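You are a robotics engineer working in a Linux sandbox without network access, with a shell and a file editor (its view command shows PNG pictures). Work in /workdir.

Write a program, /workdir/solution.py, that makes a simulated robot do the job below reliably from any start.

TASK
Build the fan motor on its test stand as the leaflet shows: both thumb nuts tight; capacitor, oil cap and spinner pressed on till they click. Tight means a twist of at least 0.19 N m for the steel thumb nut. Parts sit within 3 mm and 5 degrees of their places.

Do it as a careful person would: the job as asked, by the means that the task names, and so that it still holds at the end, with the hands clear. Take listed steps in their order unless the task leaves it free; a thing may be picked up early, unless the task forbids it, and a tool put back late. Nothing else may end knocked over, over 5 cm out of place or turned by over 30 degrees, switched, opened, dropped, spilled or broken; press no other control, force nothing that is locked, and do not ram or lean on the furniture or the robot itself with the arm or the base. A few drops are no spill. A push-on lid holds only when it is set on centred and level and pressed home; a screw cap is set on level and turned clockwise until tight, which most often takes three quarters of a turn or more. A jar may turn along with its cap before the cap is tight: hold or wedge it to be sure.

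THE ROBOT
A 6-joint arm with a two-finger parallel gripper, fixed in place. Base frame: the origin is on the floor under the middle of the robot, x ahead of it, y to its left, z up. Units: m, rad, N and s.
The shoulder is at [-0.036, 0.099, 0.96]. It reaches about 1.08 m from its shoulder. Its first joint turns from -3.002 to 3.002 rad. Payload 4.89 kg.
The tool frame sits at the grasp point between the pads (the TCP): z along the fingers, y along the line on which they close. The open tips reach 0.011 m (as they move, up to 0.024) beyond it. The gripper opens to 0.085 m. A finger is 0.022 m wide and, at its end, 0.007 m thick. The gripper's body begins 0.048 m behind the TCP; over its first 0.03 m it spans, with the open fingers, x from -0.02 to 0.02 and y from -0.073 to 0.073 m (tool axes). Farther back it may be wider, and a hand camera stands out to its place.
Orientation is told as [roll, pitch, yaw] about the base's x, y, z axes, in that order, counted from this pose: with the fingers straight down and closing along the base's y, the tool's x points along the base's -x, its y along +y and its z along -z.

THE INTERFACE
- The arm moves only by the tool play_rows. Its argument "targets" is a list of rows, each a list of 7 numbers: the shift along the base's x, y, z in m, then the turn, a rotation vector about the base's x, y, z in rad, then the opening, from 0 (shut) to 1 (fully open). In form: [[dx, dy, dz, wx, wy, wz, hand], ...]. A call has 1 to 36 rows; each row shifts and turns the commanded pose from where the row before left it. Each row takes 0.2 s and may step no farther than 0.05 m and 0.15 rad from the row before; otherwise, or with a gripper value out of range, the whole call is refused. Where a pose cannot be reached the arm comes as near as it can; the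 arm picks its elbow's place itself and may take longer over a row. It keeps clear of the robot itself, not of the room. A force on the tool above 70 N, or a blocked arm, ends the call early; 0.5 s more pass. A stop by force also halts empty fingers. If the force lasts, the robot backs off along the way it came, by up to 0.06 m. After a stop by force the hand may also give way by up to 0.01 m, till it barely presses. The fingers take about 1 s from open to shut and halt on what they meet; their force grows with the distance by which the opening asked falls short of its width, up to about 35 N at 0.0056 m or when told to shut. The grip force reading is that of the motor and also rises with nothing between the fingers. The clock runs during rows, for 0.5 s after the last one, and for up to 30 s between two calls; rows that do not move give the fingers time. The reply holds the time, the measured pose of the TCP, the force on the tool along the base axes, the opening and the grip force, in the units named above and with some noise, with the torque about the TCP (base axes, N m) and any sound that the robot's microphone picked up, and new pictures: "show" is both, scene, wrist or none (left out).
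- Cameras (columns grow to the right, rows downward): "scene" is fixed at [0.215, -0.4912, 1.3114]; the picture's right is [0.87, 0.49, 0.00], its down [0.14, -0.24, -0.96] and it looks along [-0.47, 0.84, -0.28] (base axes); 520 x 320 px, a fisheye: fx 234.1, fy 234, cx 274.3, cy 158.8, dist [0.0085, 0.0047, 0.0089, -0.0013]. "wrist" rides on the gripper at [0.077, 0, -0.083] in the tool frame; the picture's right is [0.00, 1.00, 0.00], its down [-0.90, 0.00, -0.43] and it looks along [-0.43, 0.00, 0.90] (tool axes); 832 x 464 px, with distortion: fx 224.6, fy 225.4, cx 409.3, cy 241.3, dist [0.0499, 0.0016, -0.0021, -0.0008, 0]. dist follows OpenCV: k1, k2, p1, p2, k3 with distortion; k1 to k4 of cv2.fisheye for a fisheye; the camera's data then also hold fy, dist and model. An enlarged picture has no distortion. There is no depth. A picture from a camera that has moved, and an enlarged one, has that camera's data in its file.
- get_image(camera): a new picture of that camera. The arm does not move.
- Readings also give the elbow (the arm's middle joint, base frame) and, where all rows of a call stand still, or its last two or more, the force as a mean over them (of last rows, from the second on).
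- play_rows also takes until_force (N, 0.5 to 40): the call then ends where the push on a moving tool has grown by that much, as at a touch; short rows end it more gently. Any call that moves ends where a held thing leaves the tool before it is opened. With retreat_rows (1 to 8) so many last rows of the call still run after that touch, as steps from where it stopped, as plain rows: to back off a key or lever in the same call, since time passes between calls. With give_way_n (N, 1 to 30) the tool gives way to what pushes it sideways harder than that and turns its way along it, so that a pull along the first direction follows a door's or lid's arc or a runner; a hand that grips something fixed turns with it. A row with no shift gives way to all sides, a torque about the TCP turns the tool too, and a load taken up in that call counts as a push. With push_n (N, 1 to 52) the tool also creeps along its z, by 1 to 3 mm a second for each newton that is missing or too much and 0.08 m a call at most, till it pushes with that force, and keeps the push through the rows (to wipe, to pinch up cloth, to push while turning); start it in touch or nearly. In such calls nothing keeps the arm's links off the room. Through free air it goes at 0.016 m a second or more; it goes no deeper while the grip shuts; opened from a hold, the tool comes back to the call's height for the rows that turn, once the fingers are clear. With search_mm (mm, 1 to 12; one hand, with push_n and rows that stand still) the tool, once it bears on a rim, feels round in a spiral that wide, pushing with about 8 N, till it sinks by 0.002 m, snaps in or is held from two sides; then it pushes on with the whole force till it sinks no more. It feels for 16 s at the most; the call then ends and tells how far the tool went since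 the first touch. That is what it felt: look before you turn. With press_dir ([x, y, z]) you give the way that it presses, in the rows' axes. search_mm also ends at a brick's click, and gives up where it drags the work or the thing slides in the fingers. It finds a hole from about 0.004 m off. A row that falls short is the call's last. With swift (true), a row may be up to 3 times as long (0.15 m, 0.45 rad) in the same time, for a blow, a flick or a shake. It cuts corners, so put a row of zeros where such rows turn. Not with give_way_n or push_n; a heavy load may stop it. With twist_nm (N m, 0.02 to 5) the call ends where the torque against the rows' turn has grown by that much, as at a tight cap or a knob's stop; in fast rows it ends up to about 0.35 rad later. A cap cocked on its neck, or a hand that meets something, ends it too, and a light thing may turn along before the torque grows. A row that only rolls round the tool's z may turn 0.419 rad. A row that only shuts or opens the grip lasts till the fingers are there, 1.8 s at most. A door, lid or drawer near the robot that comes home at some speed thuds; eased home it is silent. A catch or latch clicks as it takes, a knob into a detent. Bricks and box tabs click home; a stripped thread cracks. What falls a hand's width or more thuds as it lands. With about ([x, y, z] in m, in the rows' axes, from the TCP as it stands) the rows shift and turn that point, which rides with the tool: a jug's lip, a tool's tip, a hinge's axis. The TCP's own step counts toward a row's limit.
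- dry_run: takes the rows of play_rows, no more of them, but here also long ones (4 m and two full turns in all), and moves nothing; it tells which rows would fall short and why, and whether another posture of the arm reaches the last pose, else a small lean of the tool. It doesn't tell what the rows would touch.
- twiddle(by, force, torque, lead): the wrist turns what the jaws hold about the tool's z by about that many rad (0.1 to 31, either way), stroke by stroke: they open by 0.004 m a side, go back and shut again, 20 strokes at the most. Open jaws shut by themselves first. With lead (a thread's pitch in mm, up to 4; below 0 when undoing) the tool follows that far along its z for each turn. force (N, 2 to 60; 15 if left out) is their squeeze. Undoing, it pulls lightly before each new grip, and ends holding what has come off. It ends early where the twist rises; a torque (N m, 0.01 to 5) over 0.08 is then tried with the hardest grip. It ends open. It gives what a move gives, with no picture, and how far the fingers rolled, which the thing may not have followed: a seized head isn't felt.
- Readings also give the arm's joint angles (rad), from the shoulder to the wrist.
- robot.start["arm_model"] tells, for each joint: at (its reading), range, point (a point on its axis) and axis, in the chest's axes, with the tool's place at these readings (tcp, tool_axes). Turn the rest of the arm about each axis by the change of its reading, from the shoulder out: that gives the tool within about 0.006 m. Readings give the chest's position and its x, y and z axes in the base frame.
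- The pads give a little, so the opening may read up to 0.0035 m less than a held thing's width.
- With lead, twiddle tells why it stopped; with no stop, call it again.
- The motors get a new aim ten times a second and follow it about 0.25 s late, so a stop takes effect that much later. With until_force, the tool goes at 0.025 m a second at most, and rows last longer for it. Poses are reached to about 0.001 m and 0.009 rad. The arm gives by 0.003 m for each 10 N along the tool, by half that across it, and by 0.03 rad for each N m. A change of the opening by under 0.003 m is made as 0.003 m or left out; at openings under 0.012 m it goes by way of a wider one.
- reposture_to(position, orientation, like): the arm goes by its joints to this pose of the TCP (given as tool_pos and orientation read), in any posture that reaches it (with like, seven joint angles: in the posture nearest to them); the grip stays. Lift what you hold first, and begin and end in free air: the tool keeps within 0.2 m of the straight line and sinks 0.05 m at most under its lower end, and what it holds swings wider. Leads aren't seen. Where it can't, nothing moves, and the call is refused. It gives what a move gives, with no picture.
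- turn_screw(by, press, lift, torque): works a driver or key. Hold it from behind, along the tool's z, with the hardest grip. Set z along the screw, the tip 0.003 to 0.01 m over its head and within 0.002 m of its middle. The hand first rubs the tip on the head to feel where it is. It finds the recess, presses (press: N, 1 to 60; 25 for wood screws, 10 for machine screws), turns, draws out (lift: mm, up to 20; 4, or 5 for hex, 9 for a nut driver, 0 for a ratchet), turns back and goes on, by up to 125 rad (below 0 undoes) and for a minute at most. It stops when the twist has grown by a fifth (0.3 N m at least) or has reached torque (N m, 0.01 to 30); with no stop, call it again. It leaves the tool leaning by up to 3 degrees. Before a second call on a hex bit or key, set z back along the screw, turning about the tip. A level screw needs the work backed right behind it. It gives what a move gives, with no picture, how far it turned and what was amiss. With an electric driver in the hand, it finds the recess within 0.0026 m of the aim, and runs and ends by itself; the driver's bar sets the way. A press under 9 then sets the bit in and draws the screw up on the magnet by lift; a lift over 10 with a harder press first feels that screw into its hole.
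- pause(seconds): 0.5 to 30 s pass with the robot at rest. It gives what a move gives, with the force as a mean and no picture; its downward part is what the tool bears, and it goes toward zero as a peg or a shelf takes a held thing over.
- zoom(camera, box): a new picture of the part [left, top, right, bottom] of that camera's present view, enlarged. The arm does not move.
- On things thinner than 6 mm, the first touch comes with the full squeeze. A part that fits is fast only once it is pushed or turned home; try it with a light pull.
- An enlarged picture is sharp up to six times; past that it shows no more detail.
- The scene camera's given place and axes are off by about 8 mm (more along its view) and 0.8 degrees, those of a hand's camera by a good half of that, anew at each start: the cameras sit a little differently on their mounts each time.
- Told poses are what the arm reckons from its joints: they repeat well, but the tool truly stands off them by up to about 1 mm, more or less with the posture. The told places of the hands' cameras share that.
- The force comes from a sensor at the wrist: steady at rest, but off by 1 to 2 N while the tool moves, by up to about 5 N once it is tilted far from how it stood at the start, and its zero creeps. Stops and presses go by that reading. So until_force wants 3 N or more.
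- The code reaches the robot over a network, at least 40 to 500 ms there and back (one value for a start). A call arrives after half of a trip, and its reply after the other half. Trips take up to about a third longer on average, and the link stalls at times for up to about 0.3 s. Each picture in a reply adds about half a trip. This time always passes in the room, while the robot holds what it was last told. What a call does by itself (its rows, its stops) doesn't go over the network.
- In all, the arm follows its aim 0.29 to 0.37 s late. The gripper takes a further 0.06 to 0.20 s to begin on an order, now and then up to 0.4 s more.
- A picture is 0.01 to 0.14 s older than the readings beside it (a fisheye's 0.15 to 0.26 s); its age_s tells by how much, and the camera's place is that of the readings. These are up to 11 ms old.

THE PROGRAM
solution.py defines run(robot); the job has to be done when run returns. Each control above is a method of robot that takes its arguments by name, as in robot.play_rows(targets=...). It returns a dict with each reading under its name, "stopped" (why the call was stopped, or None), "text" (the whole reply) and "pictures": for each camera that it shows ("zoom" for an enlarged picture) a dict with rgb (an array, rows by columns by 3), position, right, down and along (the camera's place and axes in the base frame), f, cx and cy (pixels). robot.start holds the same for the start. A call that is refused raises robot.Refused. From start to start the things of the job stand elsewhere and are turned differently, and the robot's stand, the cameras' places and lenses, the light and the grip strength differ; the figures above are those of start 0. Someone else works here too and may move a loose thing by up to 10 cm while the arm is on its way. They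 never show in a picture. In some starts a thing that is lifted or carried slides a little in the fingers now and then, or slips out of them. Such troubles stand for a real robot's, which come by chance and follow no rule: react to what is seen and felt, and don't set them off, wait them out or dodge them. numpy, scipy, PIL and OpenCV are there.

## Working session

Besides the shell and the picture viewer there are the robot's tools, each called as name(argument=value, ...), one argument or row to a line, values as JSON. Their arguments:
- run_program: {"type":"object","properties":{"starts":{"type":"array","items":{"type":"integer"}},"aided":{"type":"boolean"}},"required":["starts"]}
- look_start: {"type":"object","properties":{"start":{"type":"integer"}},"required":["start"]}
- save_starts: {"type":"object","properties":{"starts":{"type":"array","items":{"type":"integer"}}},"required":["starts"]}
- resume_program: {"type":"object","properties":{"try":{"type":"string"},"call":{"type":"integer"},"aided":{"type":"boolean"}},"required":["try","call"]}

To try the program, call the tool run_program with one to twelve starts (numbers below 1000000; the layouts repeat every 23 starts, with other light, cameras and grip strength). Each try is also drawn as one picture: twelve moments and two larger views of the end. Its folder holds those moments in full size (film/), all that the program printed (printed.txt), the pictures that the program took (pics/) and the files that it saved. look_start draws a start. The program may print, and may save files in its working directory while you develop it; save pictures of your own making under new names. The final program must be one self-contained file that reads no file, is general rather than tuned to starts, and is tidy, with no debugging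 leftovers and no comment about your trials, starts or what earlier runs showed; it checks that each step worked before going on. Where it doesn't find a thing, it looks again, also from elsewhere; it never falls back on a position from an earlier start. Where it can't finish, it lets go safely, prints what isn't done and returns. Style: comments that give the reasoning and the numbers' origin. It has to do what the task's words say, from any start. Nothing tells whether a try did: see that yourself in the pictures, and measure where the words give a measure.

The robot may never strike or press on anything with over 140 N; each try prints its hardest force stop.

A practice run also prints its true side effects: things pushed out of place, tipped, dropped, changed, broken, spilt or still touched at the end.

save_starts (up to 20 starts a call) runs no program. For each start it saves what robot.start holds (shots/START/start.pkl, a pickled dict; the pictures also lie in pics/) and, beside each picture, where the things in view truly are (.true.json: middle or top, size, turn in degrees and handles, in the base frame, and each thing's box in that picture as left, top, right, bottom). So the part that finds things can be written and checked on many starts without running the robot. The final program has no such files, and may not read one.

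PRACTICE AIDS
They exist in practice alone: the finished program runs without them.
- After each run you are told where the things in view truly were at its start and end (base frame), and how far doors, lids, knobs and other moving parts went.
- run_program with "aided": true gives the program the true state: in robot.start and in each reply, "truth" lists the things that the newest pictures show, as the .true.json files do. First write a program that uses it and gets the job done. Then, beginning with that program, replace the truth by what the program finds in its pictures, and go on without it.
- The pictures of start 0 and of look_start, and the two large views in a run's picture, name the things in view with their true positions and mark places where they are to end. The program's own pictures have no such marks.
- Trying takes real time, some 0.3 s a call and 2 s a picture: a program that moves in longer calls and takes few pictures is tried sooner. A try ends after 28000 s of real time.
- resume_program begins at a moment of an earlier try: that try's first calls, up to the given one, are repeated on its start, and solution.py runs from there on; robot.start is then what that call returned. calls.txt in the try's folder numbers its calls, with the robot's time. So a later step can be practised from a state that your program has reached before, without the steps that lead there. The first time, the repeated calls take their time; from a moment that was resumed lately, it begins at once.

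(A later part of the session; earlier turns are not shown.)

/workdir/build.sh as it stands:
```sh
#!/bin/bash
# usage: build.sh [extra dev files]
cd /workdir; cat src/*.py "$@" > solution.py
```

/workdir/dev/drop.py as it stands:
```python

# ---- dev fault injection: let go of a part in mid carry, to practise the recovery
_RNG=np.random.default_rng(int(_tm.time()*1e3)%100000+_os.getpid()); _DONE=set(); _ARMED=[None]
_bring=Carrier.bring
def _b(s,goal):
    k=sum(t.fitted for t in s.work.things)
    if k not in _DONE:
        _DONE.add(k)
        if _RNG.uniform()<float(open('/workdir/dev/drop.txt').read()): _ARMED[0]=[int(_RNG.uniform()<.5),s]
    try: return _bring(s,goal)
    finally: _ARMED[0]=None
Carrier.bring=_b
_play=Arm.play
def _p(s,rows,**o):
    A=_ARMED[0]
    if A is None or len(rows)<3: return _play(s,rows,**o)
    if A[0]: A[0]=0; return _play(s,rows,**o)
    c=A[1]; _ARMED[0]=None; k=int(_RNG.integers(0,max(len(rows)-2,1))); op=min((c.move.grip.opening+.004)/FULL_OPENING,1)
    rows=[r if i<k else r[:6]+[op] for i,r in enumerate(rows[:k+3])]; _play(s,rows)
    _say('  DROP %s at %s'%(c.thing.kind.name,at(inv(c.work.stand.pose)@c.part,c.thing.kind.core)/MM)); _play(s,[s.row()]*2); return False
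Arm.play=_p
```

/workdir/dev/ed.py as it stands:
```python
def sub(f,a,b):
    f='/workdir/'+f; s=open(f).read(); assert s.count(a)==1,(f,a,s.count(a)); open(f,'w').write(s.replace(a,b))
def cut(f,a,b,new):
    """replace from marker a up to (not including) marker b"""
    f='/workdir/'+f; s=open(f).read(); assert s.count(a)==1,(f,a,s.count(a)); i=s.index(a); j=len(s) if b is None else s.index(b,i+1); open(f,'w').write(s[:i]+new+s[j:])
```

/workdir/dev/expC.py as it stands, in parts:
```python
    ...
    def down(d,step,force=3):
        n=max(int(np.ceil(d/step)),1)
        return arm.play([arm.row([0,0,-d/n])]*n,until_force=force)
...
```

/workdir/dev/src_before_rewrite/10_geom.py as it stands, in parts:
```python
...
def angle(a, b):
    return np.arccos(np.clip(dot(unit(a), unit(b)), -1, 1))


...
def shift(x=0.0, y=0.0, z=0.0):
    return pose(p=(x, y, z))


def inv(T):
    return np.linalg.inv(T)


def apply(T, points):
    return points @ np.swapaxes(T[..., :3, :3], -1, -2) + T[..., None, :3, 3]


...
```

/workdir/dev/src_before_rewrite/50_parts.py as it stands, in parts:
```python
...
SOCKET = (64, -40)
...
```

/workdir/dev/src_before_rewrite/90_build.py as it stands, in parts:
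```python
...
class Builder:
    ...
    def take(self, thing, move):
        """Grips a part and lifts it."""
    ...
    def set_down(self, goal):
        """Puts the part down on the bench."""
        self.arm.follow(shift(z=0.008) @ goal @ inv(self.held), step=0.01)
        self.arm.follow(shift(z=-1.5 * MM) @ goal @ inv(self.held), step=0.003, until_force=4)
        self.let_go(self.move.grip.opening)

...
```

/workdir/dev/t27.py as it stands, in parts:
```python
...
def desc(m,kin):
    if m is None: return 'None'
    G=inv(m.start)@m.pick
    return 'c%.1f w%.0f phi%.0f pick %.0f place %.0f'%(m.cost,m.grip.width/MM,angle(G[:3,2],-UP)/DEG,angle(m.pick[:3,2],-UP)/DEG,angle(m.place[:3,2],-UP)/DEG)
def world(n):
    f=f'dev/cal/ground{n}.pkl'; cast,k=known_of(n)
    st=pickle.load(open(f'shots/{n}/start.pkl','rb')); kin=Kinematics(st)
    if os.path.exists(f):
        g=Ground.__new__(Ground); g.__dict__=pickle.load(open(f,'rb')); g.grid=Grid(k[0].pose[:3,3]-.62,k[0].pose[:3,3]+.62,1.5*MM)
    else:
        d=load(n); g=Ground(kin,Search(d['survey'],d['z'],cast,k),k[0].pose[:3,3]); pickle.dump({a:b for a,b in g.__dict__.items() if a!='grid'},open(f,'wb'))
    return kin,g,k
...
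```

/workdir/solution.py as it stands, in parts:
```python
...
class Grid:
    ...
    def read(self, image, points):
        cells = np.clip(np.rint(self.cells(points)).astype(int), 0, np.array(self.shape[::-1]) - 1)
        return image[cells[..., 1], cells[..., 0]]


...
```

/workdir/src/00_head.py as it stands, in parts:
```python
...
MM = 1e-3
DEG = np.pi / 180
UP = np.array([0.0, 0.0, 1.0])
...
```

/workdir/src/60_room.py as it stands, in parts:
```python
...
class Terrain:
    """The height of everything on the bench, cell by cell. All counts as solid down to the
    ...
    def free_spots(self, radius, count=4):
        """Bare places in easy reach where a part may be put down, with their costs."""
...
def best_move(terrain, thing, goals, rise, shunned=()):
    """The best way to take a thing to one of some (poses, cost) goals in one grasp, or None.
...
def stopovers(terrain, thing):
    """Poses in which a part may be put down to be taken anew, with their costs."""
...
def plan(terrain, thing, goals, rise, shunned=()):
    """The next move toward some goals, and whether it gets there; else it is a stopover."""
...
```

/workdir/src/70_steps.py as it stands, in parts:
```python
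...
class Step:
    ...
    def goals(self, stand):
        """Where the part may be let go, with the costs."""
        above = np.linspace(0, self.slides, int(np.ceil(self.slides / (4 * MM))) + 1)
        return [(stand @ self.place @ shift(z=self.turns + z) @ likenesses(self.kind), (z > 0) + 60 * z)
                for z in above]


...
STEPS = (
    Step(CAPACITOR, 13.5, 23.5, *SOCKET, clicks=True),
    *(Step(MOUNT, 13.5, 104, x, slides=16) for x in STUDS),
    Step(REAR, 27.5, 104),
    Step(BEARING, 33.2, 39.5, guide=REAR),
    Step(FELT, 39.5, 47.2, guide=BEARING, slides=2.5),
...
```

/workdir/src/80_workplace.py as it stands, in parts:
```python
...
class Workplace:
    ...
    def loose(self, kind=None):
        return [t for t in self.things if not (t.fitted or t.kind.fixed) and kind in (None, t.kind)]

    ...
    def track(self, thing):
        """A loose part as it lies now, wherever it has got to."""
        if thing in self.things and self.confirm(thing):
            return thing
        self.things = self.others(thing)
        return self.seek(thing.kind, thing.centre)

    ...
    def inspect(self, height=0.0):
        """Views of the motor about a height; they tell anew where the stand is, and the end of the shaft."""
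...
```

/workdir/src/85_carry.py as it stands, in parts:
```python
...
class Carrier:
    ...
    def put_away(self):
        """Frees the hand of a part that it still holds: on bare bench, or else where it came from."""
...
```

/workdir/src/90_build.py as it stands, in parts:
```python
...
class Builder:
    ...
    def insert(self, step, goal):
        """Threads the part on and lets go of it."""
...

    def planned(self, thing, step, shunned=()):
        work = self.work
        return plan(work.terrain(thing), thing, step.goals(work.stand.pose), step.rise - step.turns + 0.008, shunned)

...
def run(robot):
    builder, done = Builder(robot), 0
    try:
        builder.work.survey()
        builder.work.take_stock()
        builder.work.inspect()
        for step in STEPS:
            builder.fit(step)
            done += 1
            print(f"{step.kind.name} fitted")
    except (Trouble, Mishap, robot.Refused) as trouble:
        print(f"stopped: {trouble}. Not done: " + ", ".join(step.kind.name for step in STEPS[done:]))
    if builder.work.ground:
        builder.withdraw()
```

```bash
cd /workdir && ./tr.sh 026_start36 12 12 | cut -c1-190 | head -70
```

```text
STEP 12 bearing at call 828
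 #834 confirm bearing True s0.74 [386.91 804.68 766.54] tilt90.2 yaw-44.3 |[0.2 0.3 1.5] tilt 90 (est 90)
 #841 hold still- s0.70/0.70 moved [-0.17 0.24 -0.14] [-0.4 0.17 -0.] |[0.4 -0.3 1.3] tilt 90 (est 90)
 #842 take c9.2 w15.6/15.1 ff40 phi90 pick4 place0 goal [229.28 -465.2 7.88] tilt90.0 yaw-1.6 last look s0.82
 #847 t2082 u3.5 [229.04 -464.56 6.94] F [0.6 -0.1 0.] Tz0.00 w15.1 T13
 #849 set_down [144.55 769.77 766.61] tilt90.0 yaw-73.6
 #855 confirm bearing True s0.84 [144.73 769.55 767.] tilt90.0 yaw-5.6 |[0. 0.4 1.] tilt 90 (est 90)
 #862 hold still- s0.89/0.89 moved [-0.1 0.38 -0.04] [0.08 -0.24 0.] |[-0.1 0.4 0.9] tilt 90 (est 90)
 #863 take c8.1 w14.0/14.1 ff40 phi90 pick5 place0 goal [229.26 -465.18 7.88] tilt90.0 yaw140.1 last look s0.92
 #868 t2129 u3.5 [229.46 -464.93 7.34] F [-0.1 -0.4 0.1] Tz0.00 w14.1 T13
 #870 set_down [143.99 769.85 767.] tilt90.0 yaw-6.3
 #877 confirm bearing True s0.87 [140.12 755.71 767.25] tilt90.1 yaw-6.1 |[0.2 0.3 0.8] tilt 90 (est 90)
 #884 hold still- s0.89/0.89 moved [-0.01 0.32 -0.03] [0.07 -0.02 0.] |[-0.4 -0.1 0.7] tilt 90 (est 90)
 #885 take c7.7 w14.0/14.1 ff40 phi90 pick4 place0 goal [229.26 -465.18 7.88] tilt90.0 yaw140.1 last look s0.89
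 #888 hold still1.00 s- moved [0. 0. 0.] [0. 0. 0.] |[-0.9 0.3 1.2] tilt 90 (est 90)
 #890 t2178 u3.5 [229.2 -465.01 7.17] F [0.1 0.1 0.2] Tz0.00 w14.1 T13
 #892 set_down [144.17 770.06 766.84] tilt89.9 yaw-6.1
 #899 confirm bearing True s0.82 [144.69 769.72 767.46] tilt90.0 yaw-6.1 |[0.1 0.2 0.5] tilt 90 (est 90)
 #906 hold still- s0.80/0.80 moved [0.21 0.08 0.07] [0.03 0.04 -0.] |[-0.2 1. 0.6] tilt 90 (est 90)
 #907 take c7.3 w14.0/14.1 ff40 phi90 pick1 place0 goal [229.26 -465.18 7.88] tilt90.0 yaw140.1 last look s0.89
 #912 t2227 u3.5 [228.81 -465.74 7.94] F [-0.3 0.4 -0.1] Tz0.01 w14.1 T12
 #914 set_down [144.09 770.89 767.61] tilt90.1 yaw-6.2
 #920 confirm bearing True s0.67 [145.64 770.74 767.55] tilt90.8 yaw-5.1 |[0. 0.2 0.5] tilt 90 (est 91)
 #927 hold still- s0.86/0.86 moved [0.31 0.34 0.14] [0.13 0.67 0.] |[-0.1 -0.4 0.6] tilt 89 (est 90)
 #928 take c8.2 w14.0/14.1 ff40 phi90 pick6 place0 goal [229.26 -465.18 7.88] tilt90.0 yaw140.1 last look s0.88
 #933 t2275 u3.5 [229.43 -464.77 7.59] F [0.3 -0.5 0.] Tz-0.01 w14.1 T13
 #935 set_down [144.11 769.74 767.26] tilt89.9 yaw-6.5
 #942 confirm bearing True s0.78 [138.89 755.92 767.4] tilt90.0 yaw-6.3 |[0.4 0.1 0.6] tilt 90 (est 90)
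 #949 hold still- s0.91/0.91 moved [0.16 0.35 0.1] [0.17 0.06 0.] |[0.1 0.5 0.7] tilt 90 (est 90)
 #950 take c7.8 w14.0/14.1 ff40 phi90 pick2 place0 goal [229.26 -465.18 7.88] tilt90.0 yaw140.1 last look s0.89
 #955 t2324 u3.5 [228.83 -465.48 7.49] F [-0.3 0.1 -0.1] Tz0.00 w14.1 T12
 #957 set_down [144.22 770.66 767.16] tilt90.3 yaw-6.6
 #963 confirm bearing True s0.84 [143.28 770.41 767.14] tilt89.9 yaw-6.5 |[0.5 0.5 0.8] tilt 90 (est 90)
 #970 hold still- s0.82/0.82 moved [0.19 0.24 0.06] [-0.51 0.04 0.42] |[-0.1 0.5 1.] tilt 90 (est 90)
 #971 take c7.5 w15.6/15.1 ff40 phi55 pick35 place30 goal [230.85 -460.42 3.38] tilt25.0 yaw-168.7 last look s0.79
 #974 hold still0.98 s- moved [0. 0. 0.] [0. 0. 0.] |[0.2 0.4 0.8] tilt 155 (est 25)
 #976 t2370 u3.5 [230.98 -460.41 3.03] F [-1.6 0. 1.3] Tz0.04 w15.1 T13
 #978 set_down [145.24 765.24 762.69] tilt24.8 yaw45.2
 #985 confirm bearing True s0.85 [145.75 767.25 759.23] tilt0.0 yaw-8.9 |[0.3 0.7 0.8] tilt 180 (est 0)
 #992 hold still- s0.79/0.79 moved [-0.01 0.24 -0.04] [-0.01 -0.14 0.04] |[0.1 0.6 0.7] tilt 180 (est 0)
 #993 take c4.6 w15.6/15.1 ff40 phi0 pick0 place0 goal [0. -0. 91.] tilt0.0 yaw165.0 last look s0.80
 #996 hold still0.99 s- moved [0. 0. 0.] [0. 0. 0.] |[0.3 0.4 0.9] tilt 180 (est 0)
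 #1012 fit_rotor tip [-0.72 -0.16 150.62] s0.47 |[0.3 0.6 -0.3] tilt 0 (est 0)
 #1012 seat bearing -0.5 s0.76 [-0.13 0.41 90.54] tilt1.3 yaw165.1 |[0.2 0.8 0.8] tilt 180 (est 1)
 #1012 fit DONE bearing t2453 mem533 cpu41
```

```bash
cd /workdir && export OMP_NUM_THREADS=1 OPENBLAS_NUM_THREADS=1 && python3 - <<'E'
import sys; sys.path.insert(0,'dev')
from ed import *
sub('src/90_build.py','''    def planned(self, thing, step, shunned=()):
''','''    def in_the_way(self, thing):
        """Whether a loose part lies within 3 mm of where stator or capacitor will come down."""
        x, y, _ = apply(inv(self.work.stand.pose), thing.skin).T / MM
        return ((abs(x) < 46) & (abs(y) < 32) | (np.hypot(x - SOCKET[0], y - SOCKET[1]) < 16)).any()

    def clear_stand(self):
        """Lays aside the loose parts that would otherwise be built in."""
        for thing in filter(self.in_the_way, self.work.loose()):
            shunned = []
            for _ in range(5):
                with suppress(Mishap):
                    self.carrier.put_away()
                    thing = self.work.track(thing)
                    terrain = self.work.terrain(thing)
                    move = self.in_the_way(thing) and best_move(
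                        terrain, thing, stopovers(terrain, thing), 0.03, shunned)
                    if not move:
                        break
                    shunned.append(move.pick)
                    self.carrier.take(thing, move)
                    self.carrier.set_down(move.goal)

    def planned(self, thing, step, shunned=()):
''')
sub('src/90_build.py','''        builder.work.inspect()
        for step in STEPS:''','''        builder.work.inspect()
        builder.clear_stand()
        for step in STEPS:''')
sub('dev/drop.py','''    c=A[1]; _ARMED[0]=None;''','''    if A[1].held is None: return _play(s,rows,**o)
    c=A[1]; _ARMED[0]=None;''')
E
./build.sh; cat dev/wrap.py; cat > dev/t55.py <<'E'
from t27 import *
for n in [int(a) for a in sys.argv[1:]]:
    kin,g,k=world(n); S=k[0].pose
    for th in k:
        if th.kind.fixed: continue
        x,y,_=apply(inv(S),th.skin).T/MM
        if not ((abs(x)<46)&(abs(y)<32)).any(): continue
        ter=Terrain(kin,g,[t for t in k if t is not th]); t0=time.time()
        m=best_move(ter,th,stopovers(ter,th),.03); print(n,th.kind.name,desc(m,kin),m.goal[:3,3],'spots',[(np.round(s[:2],2),round(c,1)) for s,c in ter.free_spots(th.kind.shape.radius)],time.time()-t0)
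        th.pose=m.goal
    done=[]
    for step in STEPS[:8]:
        c=[t for t in k if t.kind is step.kind and t not in done]; th=c[0]
        for a in range(4):
            ter=Terrain(kin,g,[t for t in k if t is not th]); m,direct=plan(ter,th,step.goals(S),step.rise-step.turns+.008)
            print('   ',th.kind.name,desc(m,kin),direct)
            if direct: break
            tl=angle(m.goal[:3,2],UP)/DEG; th.pose=m.goal if tl>30 else shift(*m.goal[:2,3],g.level)
        th.pose=S@step.place; done.append(th)
E
cd dev; python3 t55.py 6 20 21
```

```text
# ---- dev tracing
import pickle as _pk, time as _tm, traceback as _tb, os as _os, resource as _rs
np.set_printoptions(precision=2, suppress=True, linewidth=220)
_LOG=[]; _T=open('trace.txt','w'); _B=[]; _N0=[0]; _TRUTH=[None]
_NAMES={'test stand':'test stand','capacitor':'capacitor','rubber mount':'mount','red bracket':'red rear','bearing':'sleeve bearing','felt ring':'felt ring','stator':'wound stator','rotor':'cage rotor','spacer':'spacer','silver bracket':'silver front','thumb nut':'thumb nut','oil cap':'oil cap','fan blade':'fan blade','spinner':'spinner'}
def _say(*a): print(*a,file=_T,flush=True)
def _n(): return len(_LOG)+_N0[0]
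class _Rec:
    def __init__(s,r): s._r=r; s.start=r.start; s.Refused=r.Refused
    def __getattr__(s,name):
        def call(**kw):
            r=getattr(s._r,name)(**kw); c=dict(r)
            if c.get('pictures'): c['pictures']={k:{a:b for a,b in p.items() if a!='rgb'} for k,p in c['pictures'].items()}
            _LOG.append((name,kw,c)); o={k[:5]:round(v,2) for k,v in kw.items() if k not in('targets','box','camera','press_dir')}
            if name=='zoom': _TRUTH[0]=r.get('truth')
            else:
                ex=[l[:60] for l in r['text'].split('\n') if l.startswith(('heard','the tool went'))]
                if o.get('until') in (3.5,12,30,40) or 'push_' in o or 'twist' in o or r['stopped'] or ex:
                    b=_B[0]; b.arm.reading,keep=r,b.arm.reading; P=b.arm.tool; b.arm.reading=keep
                    if b.work.stand: P=inv(b.work.stand.pose)@P@(b.carrier.held if b.carrier.held is not None else shift(z=.0244))
                    _say('    #%d t%.0f'%(_n(),r['clock']),*['%s=%g'%kv for kv in o.items()],P[:3,3]/MM,'F',np.array(r['force']),'Tz%.2f w%.1f'%(r['wrist_torque'][2],r['width']/MM),*ex,(r['stopped'] or '')[:70])
            return r
        return call
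def _pz(T,S=None):
    if S is not None: T=inv(S)@T
    return '%s tilt%.1f yaw%.1f'%(T[:3,3]/MM,angle(T[:3,2],UP)/DEG,np.arctan2(T[1,0],T[0,0])/DEG)
def _tr(kind,T):
    c=[t for t in _TRUTH[0] or [] if _NAMES[kind.name] in t['name']]
    if not c: return ''
    m=at(T,kind.shape.middle); t=min(c,key=lambda t:np.linalg.norm(t['centre']-m))
    return '| true d%s tilt %s (est %.0f)'%(np.round((t['centre']-m)/MM,1),t.get('tilt'),angle(T[:3,2],UP)/DEG)
def _hook(cls,name,after):
    f=getattr(cls,name)
    def g(s,*a,**k):
        t=_tm.process_time(); pre=getattr(s,'held',None); pre=None if pre is None else pre.copy(); n=len(_FE)
        try: r=f(s,*a,**k)
        except Exception as e: _say('  #%d %s raised %r'%(_n(),name,e)); raise
        _say('  #%d %s %s cpu%.0f'%(_n(),name,after(s,a,r,pre,_FE[n:]),_tm.process_time()-t)); return r
    setattr(cls,name,g)
_FE=[]; _fe=fit_edges; _ST=[]; _st=stillness
def fit_edges(*a,**k):
    r=_fe(*a,**k); _FE.append(r[1]); return r
def stillness(*a):
    r=_st(*a); _ST.append(r); return r
_hook(Workplace,'survey',lambda s,a,r,p,f:'bench %.4f cast %s\n'%(s.bench,s.cast)+'\n'.join('     %s s%.2f %s'%(t.kind.name,t.support,_pz(t.pose)) for t in s.things))
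_hook(Workplace,'confirm',lambda s,a,r,p,f:'%s %s s%.2f %s %s'%(a[0].kind.name,r,a[0].support,_pz(a[0].pose),_tr(a[0].kind,a[0].pose)))
_hook(Workplace,'seek',lambda s,a,r,p,f:a[0].name)
_hook(Workplace,'fit_stand',lambda s,a,r,p,f:'v%d s%.2f %s'%(len(a[0]),r[1],_pz(r[0],s.stand.pose)))
_hook(Workplace,'fit_rotor',lambda s,a,r,p,f:'tip %s s%.2f %s'%(at(inv(s.stand.pose)@r.pose,.12*UP)/MM,r.support,_tr(ROTOR,r.pose)))
_hook(Carrier,'take',lambda s,a,r,p,f:'c%.1f w%.1f/%.1f ff%.0f phi%.0f pick%.0f place%.0f goal %s last look s%.2f'%(a[1].cost,a[1].grip.width/MM,s.arm.width/MM,s.arm.reading['finger_force'],angle(s.held[:3,2],-UP)/DEG,angle(a[1].pick[:3,2],-UP)/DEG,angle(a[1].place[:3,2],-UP)/DEG,_pz(a[1].goal,s.work.stand.pose),f[0]))
_hook(Carrier,'see_hold',lambda s,a,r,p,f:'%s still%s s%s moved %s %s %s'%(r,'%.2f'%_ST.pop() if _ST else '-','%.2f/%.2f'%(f[0],max(f)) if f else '-',(at(s.held,s.thing.kind.shape.middle)-at(p,s.thing.kind.shape.middle))/MM,rotvec(s.held[:3,:3]@p[:3,:3].T)/DEG,_tr(s.thing.kind,s.part)))
_HOLDS=[]; _sh=Carrier.see_hold
def _sh2(s):
    pre=s.held.copy(); first=s.sight is None; r=_sh(s)
    _HOLDS.append(dict(call=_n(),first=first,pre=pre,post=s.held.copy(),grip=GRIPS.index(s.move.grip),start=s.move.start,ok=r)); _pk.dump(_HOLDS,open('holds.pkl','wb')); return r
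Carrier.see_hold=_sh2
_hook(Carrier,'set_down',lambda s,a,r,p,f:_pz(s.thing.pose))
_hook(Builder,'seat',lambda s,a,r,p,f:'%s %s s%.2f %s %s'%(a[0].kind.name,None if r is None else '%.1f'%(r/MM),a[0].support,_pz(a[0].pose,s.work.stand.pose),_tr(a[0].kind,a[0].pose)))
_hook(Builder,'stroke',lambda s,a,r,p,f:'%d deg, lean %.0f'%(7.5*len(r)-7.5,angle(r[0][:3,2],-UP)/DEG))
_hook(Builder,'insert',lambda s,a,r,p,f:'')
_LD=[]; _ld=Arm.load
def _ld2(s,p): r=_ld(s,p); _LD.append(r); return r
Arm.load=_ld2
def _tw():
    t=' '.join('%d'%round(100*(a-b)[1,2]) for a,b in zip(_LD[::2],_LD[1::2])); _LD.clear(); return t
_hook(Builder,'screw',lambda s,a,r,p,f:'%s twists %s'%(r,_tw()))
_hook(Builder,'press',lambda s,a,r,p,f:'')
_hook(Builder,'fit',lambda s,a,r,p,f:'DONE %s t%.0f mem%d'%(a[0].kind.name,s.arm.reading['clock'],_rs.getrusage(0).ru_maxrss/1e3))
_KINDS={k.name:k for k in (STAND,*BOARDS,*(k for k,_ in KIT))}
_fit=Builder.fit
def _f(s,step):
    w=s.work; k=STEPS.index(step); _say('STEP %d %s at call %d'%(k,step.kind.name,_n()))
    if k==0 or not _os.path.exists('ground.pkl'):
        g=w.ground; _pk.dump((g.level,g.grid.__dict__,g.bare,g.top),open('ground.pkl','wb'))
    _pk.dump(dict(call=_n(),step=k,opening=s.arm.opening,things=[(t.kind.name,t.pose,t.support,t.fitted) for t in w.things],
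        work={a:getattr(w,a) for a in('biases','mount_error','bench','cast')},lens=dict(w.lens,rgb=w.lens['rgb'].shape)),open('state%d.pkl'%k,'wb'))
    return _fit(s,step)
Builder.fit=_f
_init=Builder.__init__
def _i(s,r): _init(s,r); _B.append(s)
Builder.__init__=_i
def _restore(robot,d,k):
    st=_pk.load(open(f'{d}/state{k}.pkl','rb')); robot.start=dict(robot.start,pictures={'wrist':dict(st['lens'],rgb=np.zeros(st['lens']['rgb'],np.uint8))})
    b=Builder(robot); w=b.work; w.__dict__.update(st['work']); b.arm.opening=st['opening']; _N0[0]=st['call']
    for nm,T,su,fi in st['things']: t=Thing(_KINDS[nm],T,su); t.fitted=fi; w.things.append(t)
    w.stand=w.things[0]; g=w.ground=Ground.__new__(Ground); g.grid=Grid.__new__(Grid)
    g.level,g.grid.__dict__,g.bare,g.top=_pk.load(open(f'{d}/ground.pkl','rb'))
    return b
_run=run
def run(robot):
    try:
        if robot.start['clock']>1:
            d,k,*last=open('/workdir/dev/resume.txt').read().split(); b=_restore(_Rec(robot),'/workdir/runs/'+d,int(k))
            try:
                for step in STEPS[int(k):int(last[0])+1 if last else None]: b.fit(step)
            except (Trouble,Mishap) as e: print('stopped',e)
            b.withdraw()
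        else: _run(_Rec(robot))
    except Exception: _say(_tb.format_exc()); raise
    finally: _pk.dump((dict(robot.start),_LOG),open('log.pkl','wb'))Traceback (most recent call last):
  File "/workdir/dev/t55.py", line 3, in <module>
    kin,g,k=world(n); S=k[0].pose
            ~~~~~^^^
  File "/workdir/dev/t27.py", line 8, in world
    st=pickle.load(open(f'shots/{n}/start.pkl','rb')); kin=Kinematics(st)
                   ~~~~^^^^^^^^^^^^^^^^^^^^^^^^^^^^^
FileNotFoundError: [Errno 2] No such file or directory: 'shots/6/start.pkl'
```

```bash
cd /workdir && export OMP_NUM_THREADS=1 OPENBLAS_NUM_THREADS=1 && python3 dev/t55.py 6 20 21
```

```text
6 rotor c9.7 w37 phi90 pick 5 place 0 [0.889  0.2332 0.7793] spots [(array([0.83, 0.22]), np.float64(0.8)), (array([0.08, 0.8 ]), np.float64(1.3)), (array([0.13, 0.87]), np.float64(1.4)), (array([0.73, 0.61]), np.float64(1.8))] 1.3962550163269043
    capacitor c6.6 w26 phi55 pick 36 place 55 True
    rubber mount c7.8 w18 phi40 pick 40 place 40 True
    rubber mount c8.8 w18 phi25 pick 25 place 25 True
    red bracket c4.0 w24 phi0 pick 11 place 0 True
    bearing c5.7 w16 phi6 pick 6 place 6 True
    felt ring c3.2 w28 phi0 pick 0 place 0 True
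    stator c0.3 w58 phi0 pick 0 place 0 True
    rotor c4.4 w8 phi48 pick 42 place 48 True
20 rotor c9.9 w8 phi90 pick 6 place 0 [0.0395 0.9113 0.7784] spots [(array([0.04, 0.85]), np.float64(1.3)), (array([0.69, 0.64]), np.float64(1.6)), (array([0.08, 0.92]), np.float64(1.6)), (array([0.03, 1.  ]), np.float64(2.4))] 0.9331836700439453
    capacitor c6.0 w26 phi55 pick 35 place 55 True
    rubber mount c7.7 w18 phi25 pick 25 place 25 True
    rubber mount c7.5 w18 phi32 pick 32 place 32 True
    red bracket c6.3 w24 phi0 pick 17 place 0 True
    bearing c3.7 w16 phi0 pick 0 place 0 True
    felt ring c3.3 w28 phi0 pick 0 place 0 True
    stator c0.3 w58 phi0 pick 0 place 0 True
    rotor c4.4 w8 phi48 pick 42 place 48 True
21 rotor c9.8 w8 phi90 pick 3 place 0 [0.8894 0.2295 0.7792] spots [(array([0.83, 0.21]), np.float64(0.8)), (array([0.15, 0.91]), np.float64(1.6)), (array([0.91, 0.24]), np.float64(1.8)), (array([0.13, 0.99]), np.float64(2.2))] 0.853752851486206
    capacitor c11.2 w40 phi90 pick 43 place 0 False
    capacitor c4.9 w26 phi48 pick 42 place 48 True
    rubber mount c8.5 w18 phi25 pick 25 place 25 True
    rubber mount c7.6 w18 phi0 pick 0 place 0 True
    red bracket c2.3 w36 phi6 pick 6 place 6 True
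    bearing c3.6 w16 phi0 pick 0 place 0 True
    felt ring c3.5 w28 phi0 pick 0 place 0 True
    stator c0.1 w58 phi0 pick 0 place 0 True
    rotor c4.3 w8 phi48 pick 42 place 48 True
```

```bash
cd /workdir && ./build.sh dev/wrap.py && python3 -c "import ast;ast.parse(open('solution.py').read())"
```

```text
(no output)
```

run_program(
  starts=[66,44,29,63,64,45,56],
  aided=true,
)

```text
start 66: the program ran to its end; ended at 2020 s after 901 calls; force stops 0; side effects: none; picture: runs/029_start66/film.png
truly, at the start (base frame, m): motor test stand middle [0.482, 0.626, 0.812], turned -138.0 degrees; rubber mount middle [0.118, 0.74, 0.776], turned -45.0 degrees; rubber mount middle [0.286, 0.695, 0.776], turned -47.0 degrees; red rear bracket middle [0.327, 0.641, 0.779], turned 55.0 degrees; sleeve bearing middle [0.214, 0.69, 0.776], turned -128.0 degrees; felt ring middle [0.164, 0.786, 0.778], turned -45.0 degrees; sleeve bearing middle [0.392, 0.803, 0.767], turned 117.0 degrees; felt ring middle [0.207, 0.744, 0.778], turned -45.0 degrees; wound stator middle [0.341, 0.751, 0.785], turned -45.0 degrees; cage rotor middle [0.484, 0.563, 0.778], turned -132.0 degrees; yellow spacer middle [0.575, 0.447, 0.774], turned 83.0 degrees; silver front bracket middle [0.238, 0.825, 0.782], turned -45.0 degrees; teal fan blade middle [0.748, 0.349, 0.783], turned -17.0 degrees; steel thumb nut middle [0.441, 0.453, 0.769], turned -162.0 degrees; steel thumb nut middle [0.542, 0.332, 0.778], turned 155.0 degrees; black oil cap middle [0.563, 0.286, 0.777], turned -43.0 degrees
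truly, at the end (base frame, m): motor test stand middle [0.482, 0.626, 0.812], turned -138.0 degrees; rubber mount middle [0.455, 0.602, 0.781], turned -139.0 degrees; red rear bracket middle [0.482, 0.626, 0.8], turned 41.0 degrees; wound stator middle [0.482, 0.627, 0.821], turned -139.0 degrees; cage rotor middle [0.482, 0.626, 0.85], turned -130.0 degrees; silver front bracket middle [0.482, 0.626, 0.843], turned -139.0 degrees; teal fan blade middle [0.483, 0.626, 0.886], turned 42.0 degrees; steel thumb nut middle [0.508, 0.65, 0.86], turned 161.0 degrees; black oil cap middle [0.482, 0.626, 0.859], turned -15.0 degrees; cream spinner middle [0.482, 0.626, 0.911], turned 106.0 degrees; blue run capacitor middle [0.407, 0.614, 0.794], turned 122.0 degrees; rotor board middle [0.606, 0.383, 0.775], turned -43.0 degrees; stator board middle [0.253, 0.748, 0.769], turned -45.0 degrees
capacitor fitted
rubber mount fitted
rubber mount fitted
red bracket fitted
bearing fitted
felt ring fitted
stator fitted
rotor fitted
spacer fitted
silver bracket fitted
thumb nut fitted
thumb nut fitted
bearing fitted
felt ring fitted
oil cap fitted
fan blade fitted
spinner fitted

start 44: the program ran to its end; ended at 2054 s after 958 calls; force stops 0; side effects: none; picture: runs/029_start44/film.png
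truly, at the start (base frame, m): motor test stand middle [0.551, 0.609, 0.812], turned -115.0 degrees; rubber mount middle [0.221, 0.787, 0.776], turned -48.0 degrees; rubber mount middle [0.313, 0.738, 0.776], turned -120.0 degrees; red rear bracket middle [0.401, 0.683, 0.784], turned 129.0 degrees; sleeve bearing middle [0.377, 0.777, 0.776], turned 27.0 degrees; felt ring middle [0.269, 0.83, 0.778], turned -48.0 degrees; sleeve bearing middle [0.349, 0.816, 0.776], turned -92.0 degrees; felt ring middle [0.31, 0.786, 0.778], turned -48.0 degrees; wound stator middle [0.479, 0.763, 0.785], turned 67.0 degrees; cage rotor middle [0.612, 0.619, 0.778], turned 45.0 degrees; yellow spacer middle [0.744, 0.588, 0.774], turned -176.0 degrees; silver front bracket middle [0.369, 0.865, 0.782], turned -48.0 degrees; teal fan blade middle [0.867, 0.404, 0.783], turned -20.0 degrees; steel thumb nut middle [0.609, 0.484, 0.778], turned -105.0 degrees; steel thumb nut middle [0.721, 0.498, 0.778], turned 42.0 degrees; black oil cap middle [0.669, 0.281, 0.775], turned -147.0 degrees
truly, at the end (base frame, m): motor test stand middle [0.551, 0.609, 0.812], turned -115.0 degrees; rubber mount middle [0.536, 0.576, 0.781], turned 143.0 degrees; red rear bracket middle [0.551, 0.608, 0.8], turned 65.0 degrees; wound stator middle [0.552, 0.609, 0.821], turned 65.0 degrees; silver front bracket middle [0.551, 0.608, 0.843], turned -116.0 degrees; teal fan blade middle [0.552, 0.608, 0.885], turned -25.0 degrees; steel thumb nut middle [0.566, 0.641, 0.86], turned -113.0 degrees; steel thumb nut middle [0.536, 0.576, 0.86], turned -44.0 degrees; black oil cap middle [0.551, 0.608, 0.859], turned 38.0 degrees; cream spinner middle [0.552, 0.608, 0.911], turned 50.0 degrees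; blue run capacitor middle [0.488, 0.567, 0.794], turned -70.0 degrees; rotor board middle [0.722, 0.431, 0.775], turned -45.0 degrees
capacitor fitted
rubber mount fitted
rubber mount fitted
red bracket fitted
bearing fitted
felt ring fitted
stator fitted
rotor fitted
spacer fitted
silver bracket fitted
thumb nut fitted
thumb nut fitted
bearing fitted
felt ring fitted
oil cap fitted
fan blade fitted
spinner fitted

start 29: the program ran to its end; ended at 2188 s after 1103 calls; force stops 0; side effects: none; picture: runs/029_start29/film.png
truly, at the start (base frame, m): motor test stand middle [0.524, 0.575, 0.812], turned -137.0 degrees; rubber mount middle [0.259, 0.616, 0.776], turned 125.0 degrees; rubber mount middle [0.198, 0.665, 0.776], turned -45.0 degrees; red rear bracket middle [0.355, 0.635, 0.785], turned 84.0 degrees; sleeve bearing middle [0.314, 0.687, 0.776], turned 57.0 degrees; felt ring middle [0.201, 0.753, 0.778], turned -45.0 degrees; sleeve bearing middle [0.305, 0.54, 0.767], turned 100.0 degrees; felt ring middle [0.244, 0.711, 0.778], turned -45.0 degrees; wound stator middle [0.426, 0.728, 0.785], turned 153.0 degrees; cage rotor middle [0.561, 0.548, 0.778], turned -146.0 degrees; yellow spacer middle [0.546, 0.456, 0.766], turned 46.0 degrees; silver front bracket middle [0.275, 0.792, 0.782], turned -45.0 degrees; teal fan blade middle [0.764, 0.416, 0.783], turned -156.0 degrees; steel thumb nut middle [0.487, 0.388, 0.77], turned 79.0 degrees; steel thumb nut middle [0.574, 0.28, 0.778], turned 144.0 degrees; black oil cap middle [0.601, 0.208, 0.775], turned 79.0 degrees
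truly, at the end (base frame, m): motor test stand middle [0.524, 0.575, 0.812], turned -137.0 degrees; rubber mount middle [0.497, 0.551, 0.781], turned -12.0 degrees; red rear bracket middle [0.523, 0.576, 0.8], turned 43.0 degrees; wound stator middle [0.524, 0.576, 0.821], turned -137.0 degrees; silver front bracket middle [0.524, 0.575, 0.843], turned -138.0 degrees; teal fan blade middle [0.524, 0.576, 0.886], turned -138.0 degrees; steel thumb nut middle [0.55, 0.6, 0.86], turned 142.0 degrees; black oil cap middle [0.524, 0.575, 0.859], turned 75.0 degrees; cream spinner middle [0.524, 0.576, 0.911], turned -38.0 degrees; blue run capacitor middle [0.45, 0.561, 0.794], turned -49.0 degrees; rotor board middle [0.65, 0.361, 0.775], turned -45.0 degrees; stator board middle [0.29, 0.714, 0.769], turned -45.0 degrees
capacitor fitted
rubber mount fitted
rubber mount fitted
red bracket fitted
bearing fitted
felt ring: it slipped out of the fingers; trying again
felt ring fitted
stator fitted
rotor fitted
the spacer is not where it was; trying again
spacer: it slipped out of the fingers; trying again
spacer fitted
silver bracket fitted
thumb nut fitted
thumb nut fitted
bearing fitted
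felt ring fitted
oil cap fitted
fan blade fitted
spinner fitted

start 63: the program ran to its end; ended at 1788 s after 904 calls; force stops 0; side effects: none; picture: runs/029_start63/film.png
truly, at the start (base frame, m): motor test stand middle [0.54, 0.557, 0.812], turned 180.0 degrees; rubber mount middle [0.191, 0.672, 0.776], turned -45.0 degrees; rubber mount middle [0.198, 0.616, 0.768], turned 136.0 degrees; red rear bracket middle [0.322, 0.613, 0.788], turned -47.0 degrees; sleeve bearing middle [0.384, 0.75, 0.776], turned -120.0 degrees; felt ring middle [0.237, 0.718, 0.778], turned -45.0 degrees; sleeve bearing middle [0.417, 0.492, 0.767], turned -120.0 degrees; felt ring middle [0.279, 0.675, 0.778], turned -45.0 degrees; wound stator middle [0.415, 0.661, 0.785], turned 26.0 degrees; cage rotor middle [0.669, 0.481, 0.833], turned 141.0 degrees; yellow spacer middle [0.625, 0.439, 0.774], turned 26.0 degrees; silver front bracket middle [0.311, 0.757, 0.782], turned -45.0 degrees; teal fan blade middle [0.791, 0.396, 0.783], turned -73.0 degrees; steel thumb nut middle [0.495, 0.32, 0.77], turned 37.0 degrees; steel thumb nut middle [0.743, 0.194, 0.77], turned 37.0 degrees; black oil cap middle [0.673, 0.245, 0.777], turned -105.0 degrees
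truly, at the end (base frame, m): motor test stand middle [0.54, 0.557, 0.812], turned 180.0 degrees; rubber mount middle [0.504, 0.557, 0.781], turned 94.0 degrees; red rear bracket middle [0.541, 0.558, 0.8], turned -180.0 degrees; wound stator middle [0.54, 0.558, 0.821], turned 0.0 degrees; cage rotor middle [0.54, 0.557, 0.85], turned -143.0 degrees; silver front bracket middle [0.54, 0.558, 0.843], turned 180.0 degrees; teal fan blade middle [0.54, 0.557, 0.885], turned -90.0 degrees; steel thumb nut middle [0.576, 0.557, 0.86], turned 24.0 degrees; black oil cap middle [0.54, 0.558, 0.859], turned -85.0 degrees; cream spinner middle [0.54, 0.557, 0.911], turned -55.0 degrees; blue run capacitor middle [0.476, 0.597, 0.794], turned 106.0 degrees; stator board middle [0.325, 0.679, 0.769], turned -45.0 degrees; rotor board middle [0.686, 0.325, 0.775], turned -45.0 degrees
capacitor fitted
rubber mount fitted
rubber mount fitted
red bracket fitted
bearing fitted
felt ring fitted
stator fitted
rotor fitted
spacer fitted
silver bracket fitted
thumb nut fitted
thumb nut fitted
bearing fitted
felt ring fitted
oil cap fitted
fan blade fitted
spinner fitted

start 64: the program ran to its end; ended at 2221 s after 979 calls; force stops 0; side effects: none; picture: runs/029_start64/film.png
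truly, at the start (base frame, m): motor test stand middle [0.527, 0.653, 0.812], turned -75.0 degrees; rubber mount middle [0.162, 0.756, 0.776], turned -152.0 degrees; rubber mount middle [0.198, 0.735, 0.776], turned -45.0 degrees; red rear bracket middle [0.308, 0.718, 0.788], turned -45.0 degrees; sleeve bearing middle [0.335, 0.636, 0.767], turned -165.0 degrees; felt ring middle [0.202, 0.824, 0.778], turned -45.0 degrees; sleeve bearing middle [0.297, 0.61, 0.767], turned 164.0 degrees; felt ring middle [0.244, 0.781, 0.778], turned -45.0 degrees; wound stator middle [0.42, 0.841, 0.784], turned 125.0 degrees; cage rotor middle [0.64, 0.548, 0.832], turned -45.0 degrees; yellow spacer middle [0.614, 0.491, 0.774], turned 62.0 degrees; silver front bracket middle [0.276, 0.863, 0.782], turned -45.0 degrees; teal fan blade middle [0.749, 0.363, 0.783], turned -146.0 degrees; steel thumb nut middle [0.542, 0.44, 0.778], turned -114.0 degrees; steel thumb nut middle [0.809, 0.476, 0.77], turned 111.0 degrees; black oil cap middle [0.58, 0.302, 0.775], turned -159.0 degrees
truly, at the end (base frame, m): motor test stand middle [0.527, 0.653, 0.812], turned -74.0 degrees; red rear bracket middle [0.527, 0.653, 0.8], turned -74.0 degrees; wound stator middle [0.527, 0.653, 0.821], turned 105.0 degrees; cage rotor middle [0.528, 0.652, 0.85], turned -35.0 degrees; silver front bracket middle [0.527, 0.652, 0.843], turned -74.0 degrees; teal fan blade middle [0.527, 0.652, 0.885], turned -75.0 degrees; steel thumb nut middle [0.517, 0.687, 0.86], turned -99.0 degrees; black oil cap middle [0.527, 0.652, 0.859], turned -131.0 degrees; cream spinner middle [0.528, 0.652, 0.911], turned -160.0 degrees; blue run capacitor middle [0.506, 0.58, 0.794], turned -50.0 degrees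; rotor board middle [0.651, 0.431, 0.775], turned -45.0 degrees
capacitor fitted
rubber mount fitted
rubber mount fitted
red bracket fitted
bearing fitted
felt ring fitted
stator fitted
rotor fitted
spacer fitted
silver bracket fitted
thumb nut: it slipped out of the fingers; trying again
thumb nut fitted
thumb nut fitted
bearing: it slipped out of the fingers; trying again
bearing fitted
felt ring fitted
oil cap fitted
fan blade fitted
spinner fitted

start 45: the program ran to its end; ended at 1777 s after 925 calls; force stops 0; side effects: none; picture: runs/029_start45/film.png
truly, at the start (base frame, m): motor test stand middle [0.499, 0.602, 0.812], turned 33.0 degrees; rubber mount middle [0.2, 0.631, 0.776], turned 6.0 degrees; rubber mount middle [0.179, 0.68, 0.776], turned 136.0 degrees; red rear bracket middle [0.339, 0.665, 0.786], turned 158.0 degrees; sleeve bearing middle [0.23, 0.779, 0.776], turned 60.0 degrees; felt ring middle [0.202, 0.753, 0.778], turned -45.0 degrees; sleeve bearing middle [0.239, 0.656, 0.776], turned 82.0 degrees; felt ring middle [0.244, 0.711, 0.778], turned -45.0 degrees; wound stator middle [0.411, 0.715, 0.785], turned 121.0 degrees; cage rotor middle [0.687, 0.51, 0.829], turned -35.0 degrees; yellow spacer middle [0.554, 0.489, 0.765], turned 132.0 degrees; silver front bracket middle [0.276, 0.792, 0.782], turned -45.0 degrees; teal fan blade middle [0.813, 0.403, 0.782], turned -7.0 degrees; steel thumb nut middle [0.506, 0.302, 0.77], turned -39.0 degrees; black oil cap middle [0.582, 0.334, 0.777], turned 166.0 degrees; cream spinner middle [0.54, 0.263, 0.774], turned -24.0 degrees
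truly, at the end (base frame, m): motor test stand middle [0.499, 0.602, 0.812], turned 32.0 degrees; rubber mount middle [0.468, 0.582, 0.781], turned -6.0 degrees; red rear bracket middle [0.499, 0.602, 0.8], turned -148.0 degrees; wound stator middle [0.499, 0.603, 0.821], turned 32.0 degrees; cage rotor middle [0.499, 0.602, 0.85], turned -11.0 degrees; silver front bracket middle [0.498, 0.602, 0.843], turned -148.0 degrees; teal fan blade middle [0.499, 0.602, 0.885], turned 33.0 degrees; steel thumb nut middle [0.529, 0.621, 0.86], turned -59.0 degrees; black oil cap middle [0.498, 0.602, 0.859], turned -165.0 degrees; cream spinner middle [0.499, 0.602, 0.911], turned 6.0 degrees; rotor board middle [0.651, 0.361, 0.775], turned -45.0 degrees; stator board middle [0.29, 0.714, 0.769], turned -45.0 degrees
capacitor fitted
rubber mount fitted
rubber mount fitted
red bracket fitted
bearing fitted
felt ring fitted
stator fitted
rotor fitted
spacer fitted
silver bracket fitted
thumb nut fitted
thumb nut fitted
bearing fitted
felt ring fitted
oil cap fitted
fan blade fitted
the spinner is not where it was; trying again
spinner fitted

start 56: the program ran to its end; ended at 1759 s after 912 calls; force stops 0; side effects: none; picture: runs/029_start56/film.png
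truly, at the start (base frame, m): motor test stand middle [0.508, 0.533, 0.812], turned -141.0 degrees; rubber mount middle [0.398, 0.561, 0.767], turned 170.0 degrees; rubber mount middle [0.237, 0.67, 0.776], turned -132.0 degrees; red rear bracket middle [0.378, 0.647, 0.788], turned -45.0 degrees; felt ring middle [0.272, 0.753, 0.778], turned -45.0 degrees; felt ring middle [0.314, 0.711, 0.778], turned -45.0 degrees; wound stator middle [0.489, 0.712, 0.785], turned 71.0 degrees; cage rotor middle [0.616, 0.48, 0.82], turned -161.0 degrees; yellow spacer middle [0.747, 0.507, 0.774], turned -31.0 degrees; silver front bracket middle [0.374, 0.76, 0.782], turned 83.0 degrees; teal fan blade middle [0.842, 0.429, 0.783], turned -131.0 degrees; steel thumb nut middle [0.604, 0.326, 0.778], turned 26.0 degrees; black oil cap middle [0.726, 0.342, 0.777], turned -72.0 degrees; cream spinner middle [0.735, 0.241, 0.779], turned 47.0 degrees; blue run capacitor middle [0.429, 0.845, 0.773], turned 51.0 degrees; rotor board middle [0.721, 0.361, 0.775], turned -45.0 degrees
truly, at the end (base frame, m): motor test stand middle [0.508, 0.533, 0.812], turned -141.0 degrees; rubber mount middle [0.48, 0.51, 0.781], turned 78.0 degrees; red rear bracket middle [0.508, 0.532, 0.8], turned -141.0 degrees; wound stator middle [0.508, 0.533, 0.821], turned 39.0 degrees; silver front bracket middle [0.508, 0.533, 0.843], turned 39.0 degrees; teal fan blade middle [0.508, 0.533, 0.885], turned -142.0 degrees; steel thumb nut middle [0.536, 0.555, 0.86], turned -31.0 degrees; black oil cap middle [0.508, 0.533, 0.859], turned -45.0 degrees; cream spinner middle [0.508, 0.533, 0.911], turned 22.0 degrees; blue run capacitor middle [0.433, 0.524, 0.794], turned 70.0 degrees; stator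 board middle [0.36, 0.714, 0.769], turned -45.0 degrees; rotor board middle [0.721, 0.361, 0.775], turned -45.0 degrees
truly, parts that move: test block lid turns from 0 (shut) to 100 (open) degrees: -0 at the start, -0 to -0 on the way, -0 at the end
capacitor fitted
rubber mount fitted
rubber mount fitted
red bracket fitted
bearing fitted
felt ring fitted
stator fitted
rotor fitted
spacer fitted
silver bracket fitted
thumb nut fitted
thumb nut fitted
bearing fitted
felt ring fitted
oil cap fitted
fan blade fitted
spinner fitted
```

```bash
cd /workdir; for s in 66 44 29 63 64 45 56; do echo "== $s"; grep -E "seat |screw|press |raised|seek|heard: (thud|crack)" runs/029_start$s/trace.txt | sed -e 's/cpu[0-9]*//' -e 's/  */ /g' | awk '{ if ($2=="seat") { if ($0 ~ /None/ || $0 ~ /seat [a-z ]+ -?([1-9]\.[2-9]|[2-9]\.|[0-9][0-9])/) print } else print }' | cut -c1-200; done
```

```text
== 66
 #475 seat thumb nut 5.6 s0.77 [-35.88 0.3 96.65] tilt0.2 yaw180.0 | true d[-0.3 0.8 0.2] tilt 0 (est 0) 
 #584 screw True twists 3 4 2 2 3 2 0 4 1 4 2 2 1 2 3 1 3 1 1 0 3 1 8 8 27 34 
 #622 seat thumb nut 5.7 s0.69 [36.11 -0.04 96.71] tilt0.1 yaw180.0 | true d[-0.4 0.5 0.2] tilt 0 (est 0) 
 #715 screw True twists 3 5 1 1 2 0 1 2 1 0 1 4 0 2 3 -1 3 9 4 19 29 31 
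== 44
 #534 seat thumb nut 5.8 s0.83 [-35.69 0.51 96.82] tilt0.3 yaw-180.0 | true d[ 0.8 -0.8 -0.2] tilt 0 (est 0) 
 #647 screw True twists 1 3 -2 3 1 2 6 3 1 2 2 2 2 2 3 3 1 2 3 2 -1 1 2 11 9 24 22 
 #685 seat thumb nut 5.5 s0.76 [35.91 0.02 96.53] tilt0.5 yaw180.0 | true d[ 1.1 -0.6 0.1] tilt 0 (est 1) 
 #778 screw True twists 4 1 2 1 3 3 1 -1 4 2 1 2 5 4 7 5 2 7 18 16 30 37 
== 29
 #293 t566 [ 36.54 -108.09 118.52] F [-0.1 0. -0.3] Tz0.00 w23.6 heard: thud stopped in row 10: the held thing left the tool; the commanded pose is
 #295 insert raised Mishap('felt ring: it slipped out of the fingers')
 #318 seek felt ring 
 #413 seek rotor 
 #452 take raised Mishap('the spacer is not where it was')
 #477 seek spacer 
 #490 set_down raised Mishap('spacer: it slipped out of the fingers')
 #515 seek spacer 
 #637 seat thumb nut 5.4 s0.78 [-36.16 -0.04 96.37] tilt0.5 yaw-180.0 | true d[-0.2 -0.1 0.3] tilt 0 (est 1) 
 #750 screw True twists 3 2 0 2 0 0 3 1 0 2 0 5 1 3 3 -1 -1 0 -1 0 8 2 2 -1 15 27 27 
 #787 seat thumb nut 5.5 s0.64 [35.89 0.08 96.54] tilt0.7 yaw180.0 | true d[-0. -0.1 0.2] tilt 0 (est 1) 
 #924 screw True twists -1 -2 -1 1 2 4 3 2 3 0 2 2 0 3 0 0 2 -1 1 3 -1 3 -4 1 3 8 15 23 19 1 8 16 28 
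== 63
 #456 seat thumb nut 5.9 s0.77 [-35.97 0.06 96.89] tilt0.5 yaw-165.0 | true d[ 1. -1.8 -1.2] tilt 0 (est 1) 
 #541 screw True twists 5 6 2 3 2 0 2 -1 6 1 0 1 7 1 2 4 4 8 30 25 
 #580 seat thumb nut 5.4 s0.68 [35.79 0.19 96.42] tilt1.2 yaw-180.0 | true d[ 0.7 -2. -0.8] tilt 0 (est 1) 
 #697 screw True twists 1 -1 3 4 0 3 4 2 4 4 -3 0 3 0 2 3 -1 2 4 3 4 5 3 7 16 19 30 33 
 #740 seat bearing -1.2 s0.74 [ 0.36 0.25 89.84] tilt0.7 yaw-15.0 | true d[ 0.9 -1.8 0.3] tilt 0 (est 1) 
== 64
 #434 take raised Mishap('thumb nut: it slipped out of the fingers')
 #466 seat thumb nut 5.8 s0.82 [-35.79 0.04 96.79] tilt0.3 yaw180.0 | true d[ 0.5 -0.6 -0.3] tilt 0 (est 0) 
 #587 screw True twists 2 0 2 3 2 2 3 3 0 3 5 3 -2 1 0 2 4 1 -3 1 1 0 -3 7 20 4 15 23 26 
 #625 seat thumb nut 5.5 s0.76 [36.13 0.18 96.52] tilt0.5 yaw165.0 | true d[-0.1 -0.3 -0. ] tilt 0 (est 1) 
 #742 screw True twists 3 -1 3 2 1 3 0 5 3 1 1 3 -4 0 5 1 5 4 4 0 -1 5 2 8 11 11 26 22 
 #765 insert raised Mishap('bearing: it slipped out of the fingers')
 #790 seek bearing 
== 45
 #430 seat thumb nut 5.8 s0.73 [-36. -0.33 96.77] tilt1.1 yaw0.0 | true d[-0.7 0.5 -0.2] tilt 0 (est 1) 
 #523 screw True twists 6 1 3 4 0 3 3 1 3 -3 0 3 4 3 6 4 6 17 23 17 16 23 
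 #562 seat thumb nut 5.8 s0.74 [35.87 -0.34 96.75] tilt0.3 yaw15.0 | true d[-0.3 -0.3 -0.2] tilt 0 (est 0) 
 #679 screw True twists 4 1 2 2 3 4 2 3 4 2 0 4 1 1 2 3 2 5 2 2 0 3 3 7 8 20 27 37 
 #866 take raised Mishap('the spinner is not where it was')
 #897 seek spinner 
== 56
 #470 seat thumb nut 5.6 s0.84 [-36.06 -0.19 96.58] tilt0.1 yaw-180.0 | true d[0.1 0.8 0.3] tilt 0 (est 0) 
 #579 screw True twists 3 3 5 1 1 3 2 2 1 5 2 2 5 -6 4 1 3 3 3 5 1 4 1 9 29 25 
 #617 seat thumb nut 6.2 s0.77 [36.07 0.42 97.16] tilt0.2 yaw-180.0 | true d[ 0.5 -0. -0.3] tilt 0 (est 0) 
 #726 screw True twists 4 2 2 -2 -2 3 5 3 1 0 1 3 0 0 3 6 1 1 3 5 1 0 8 14 25 23 
```

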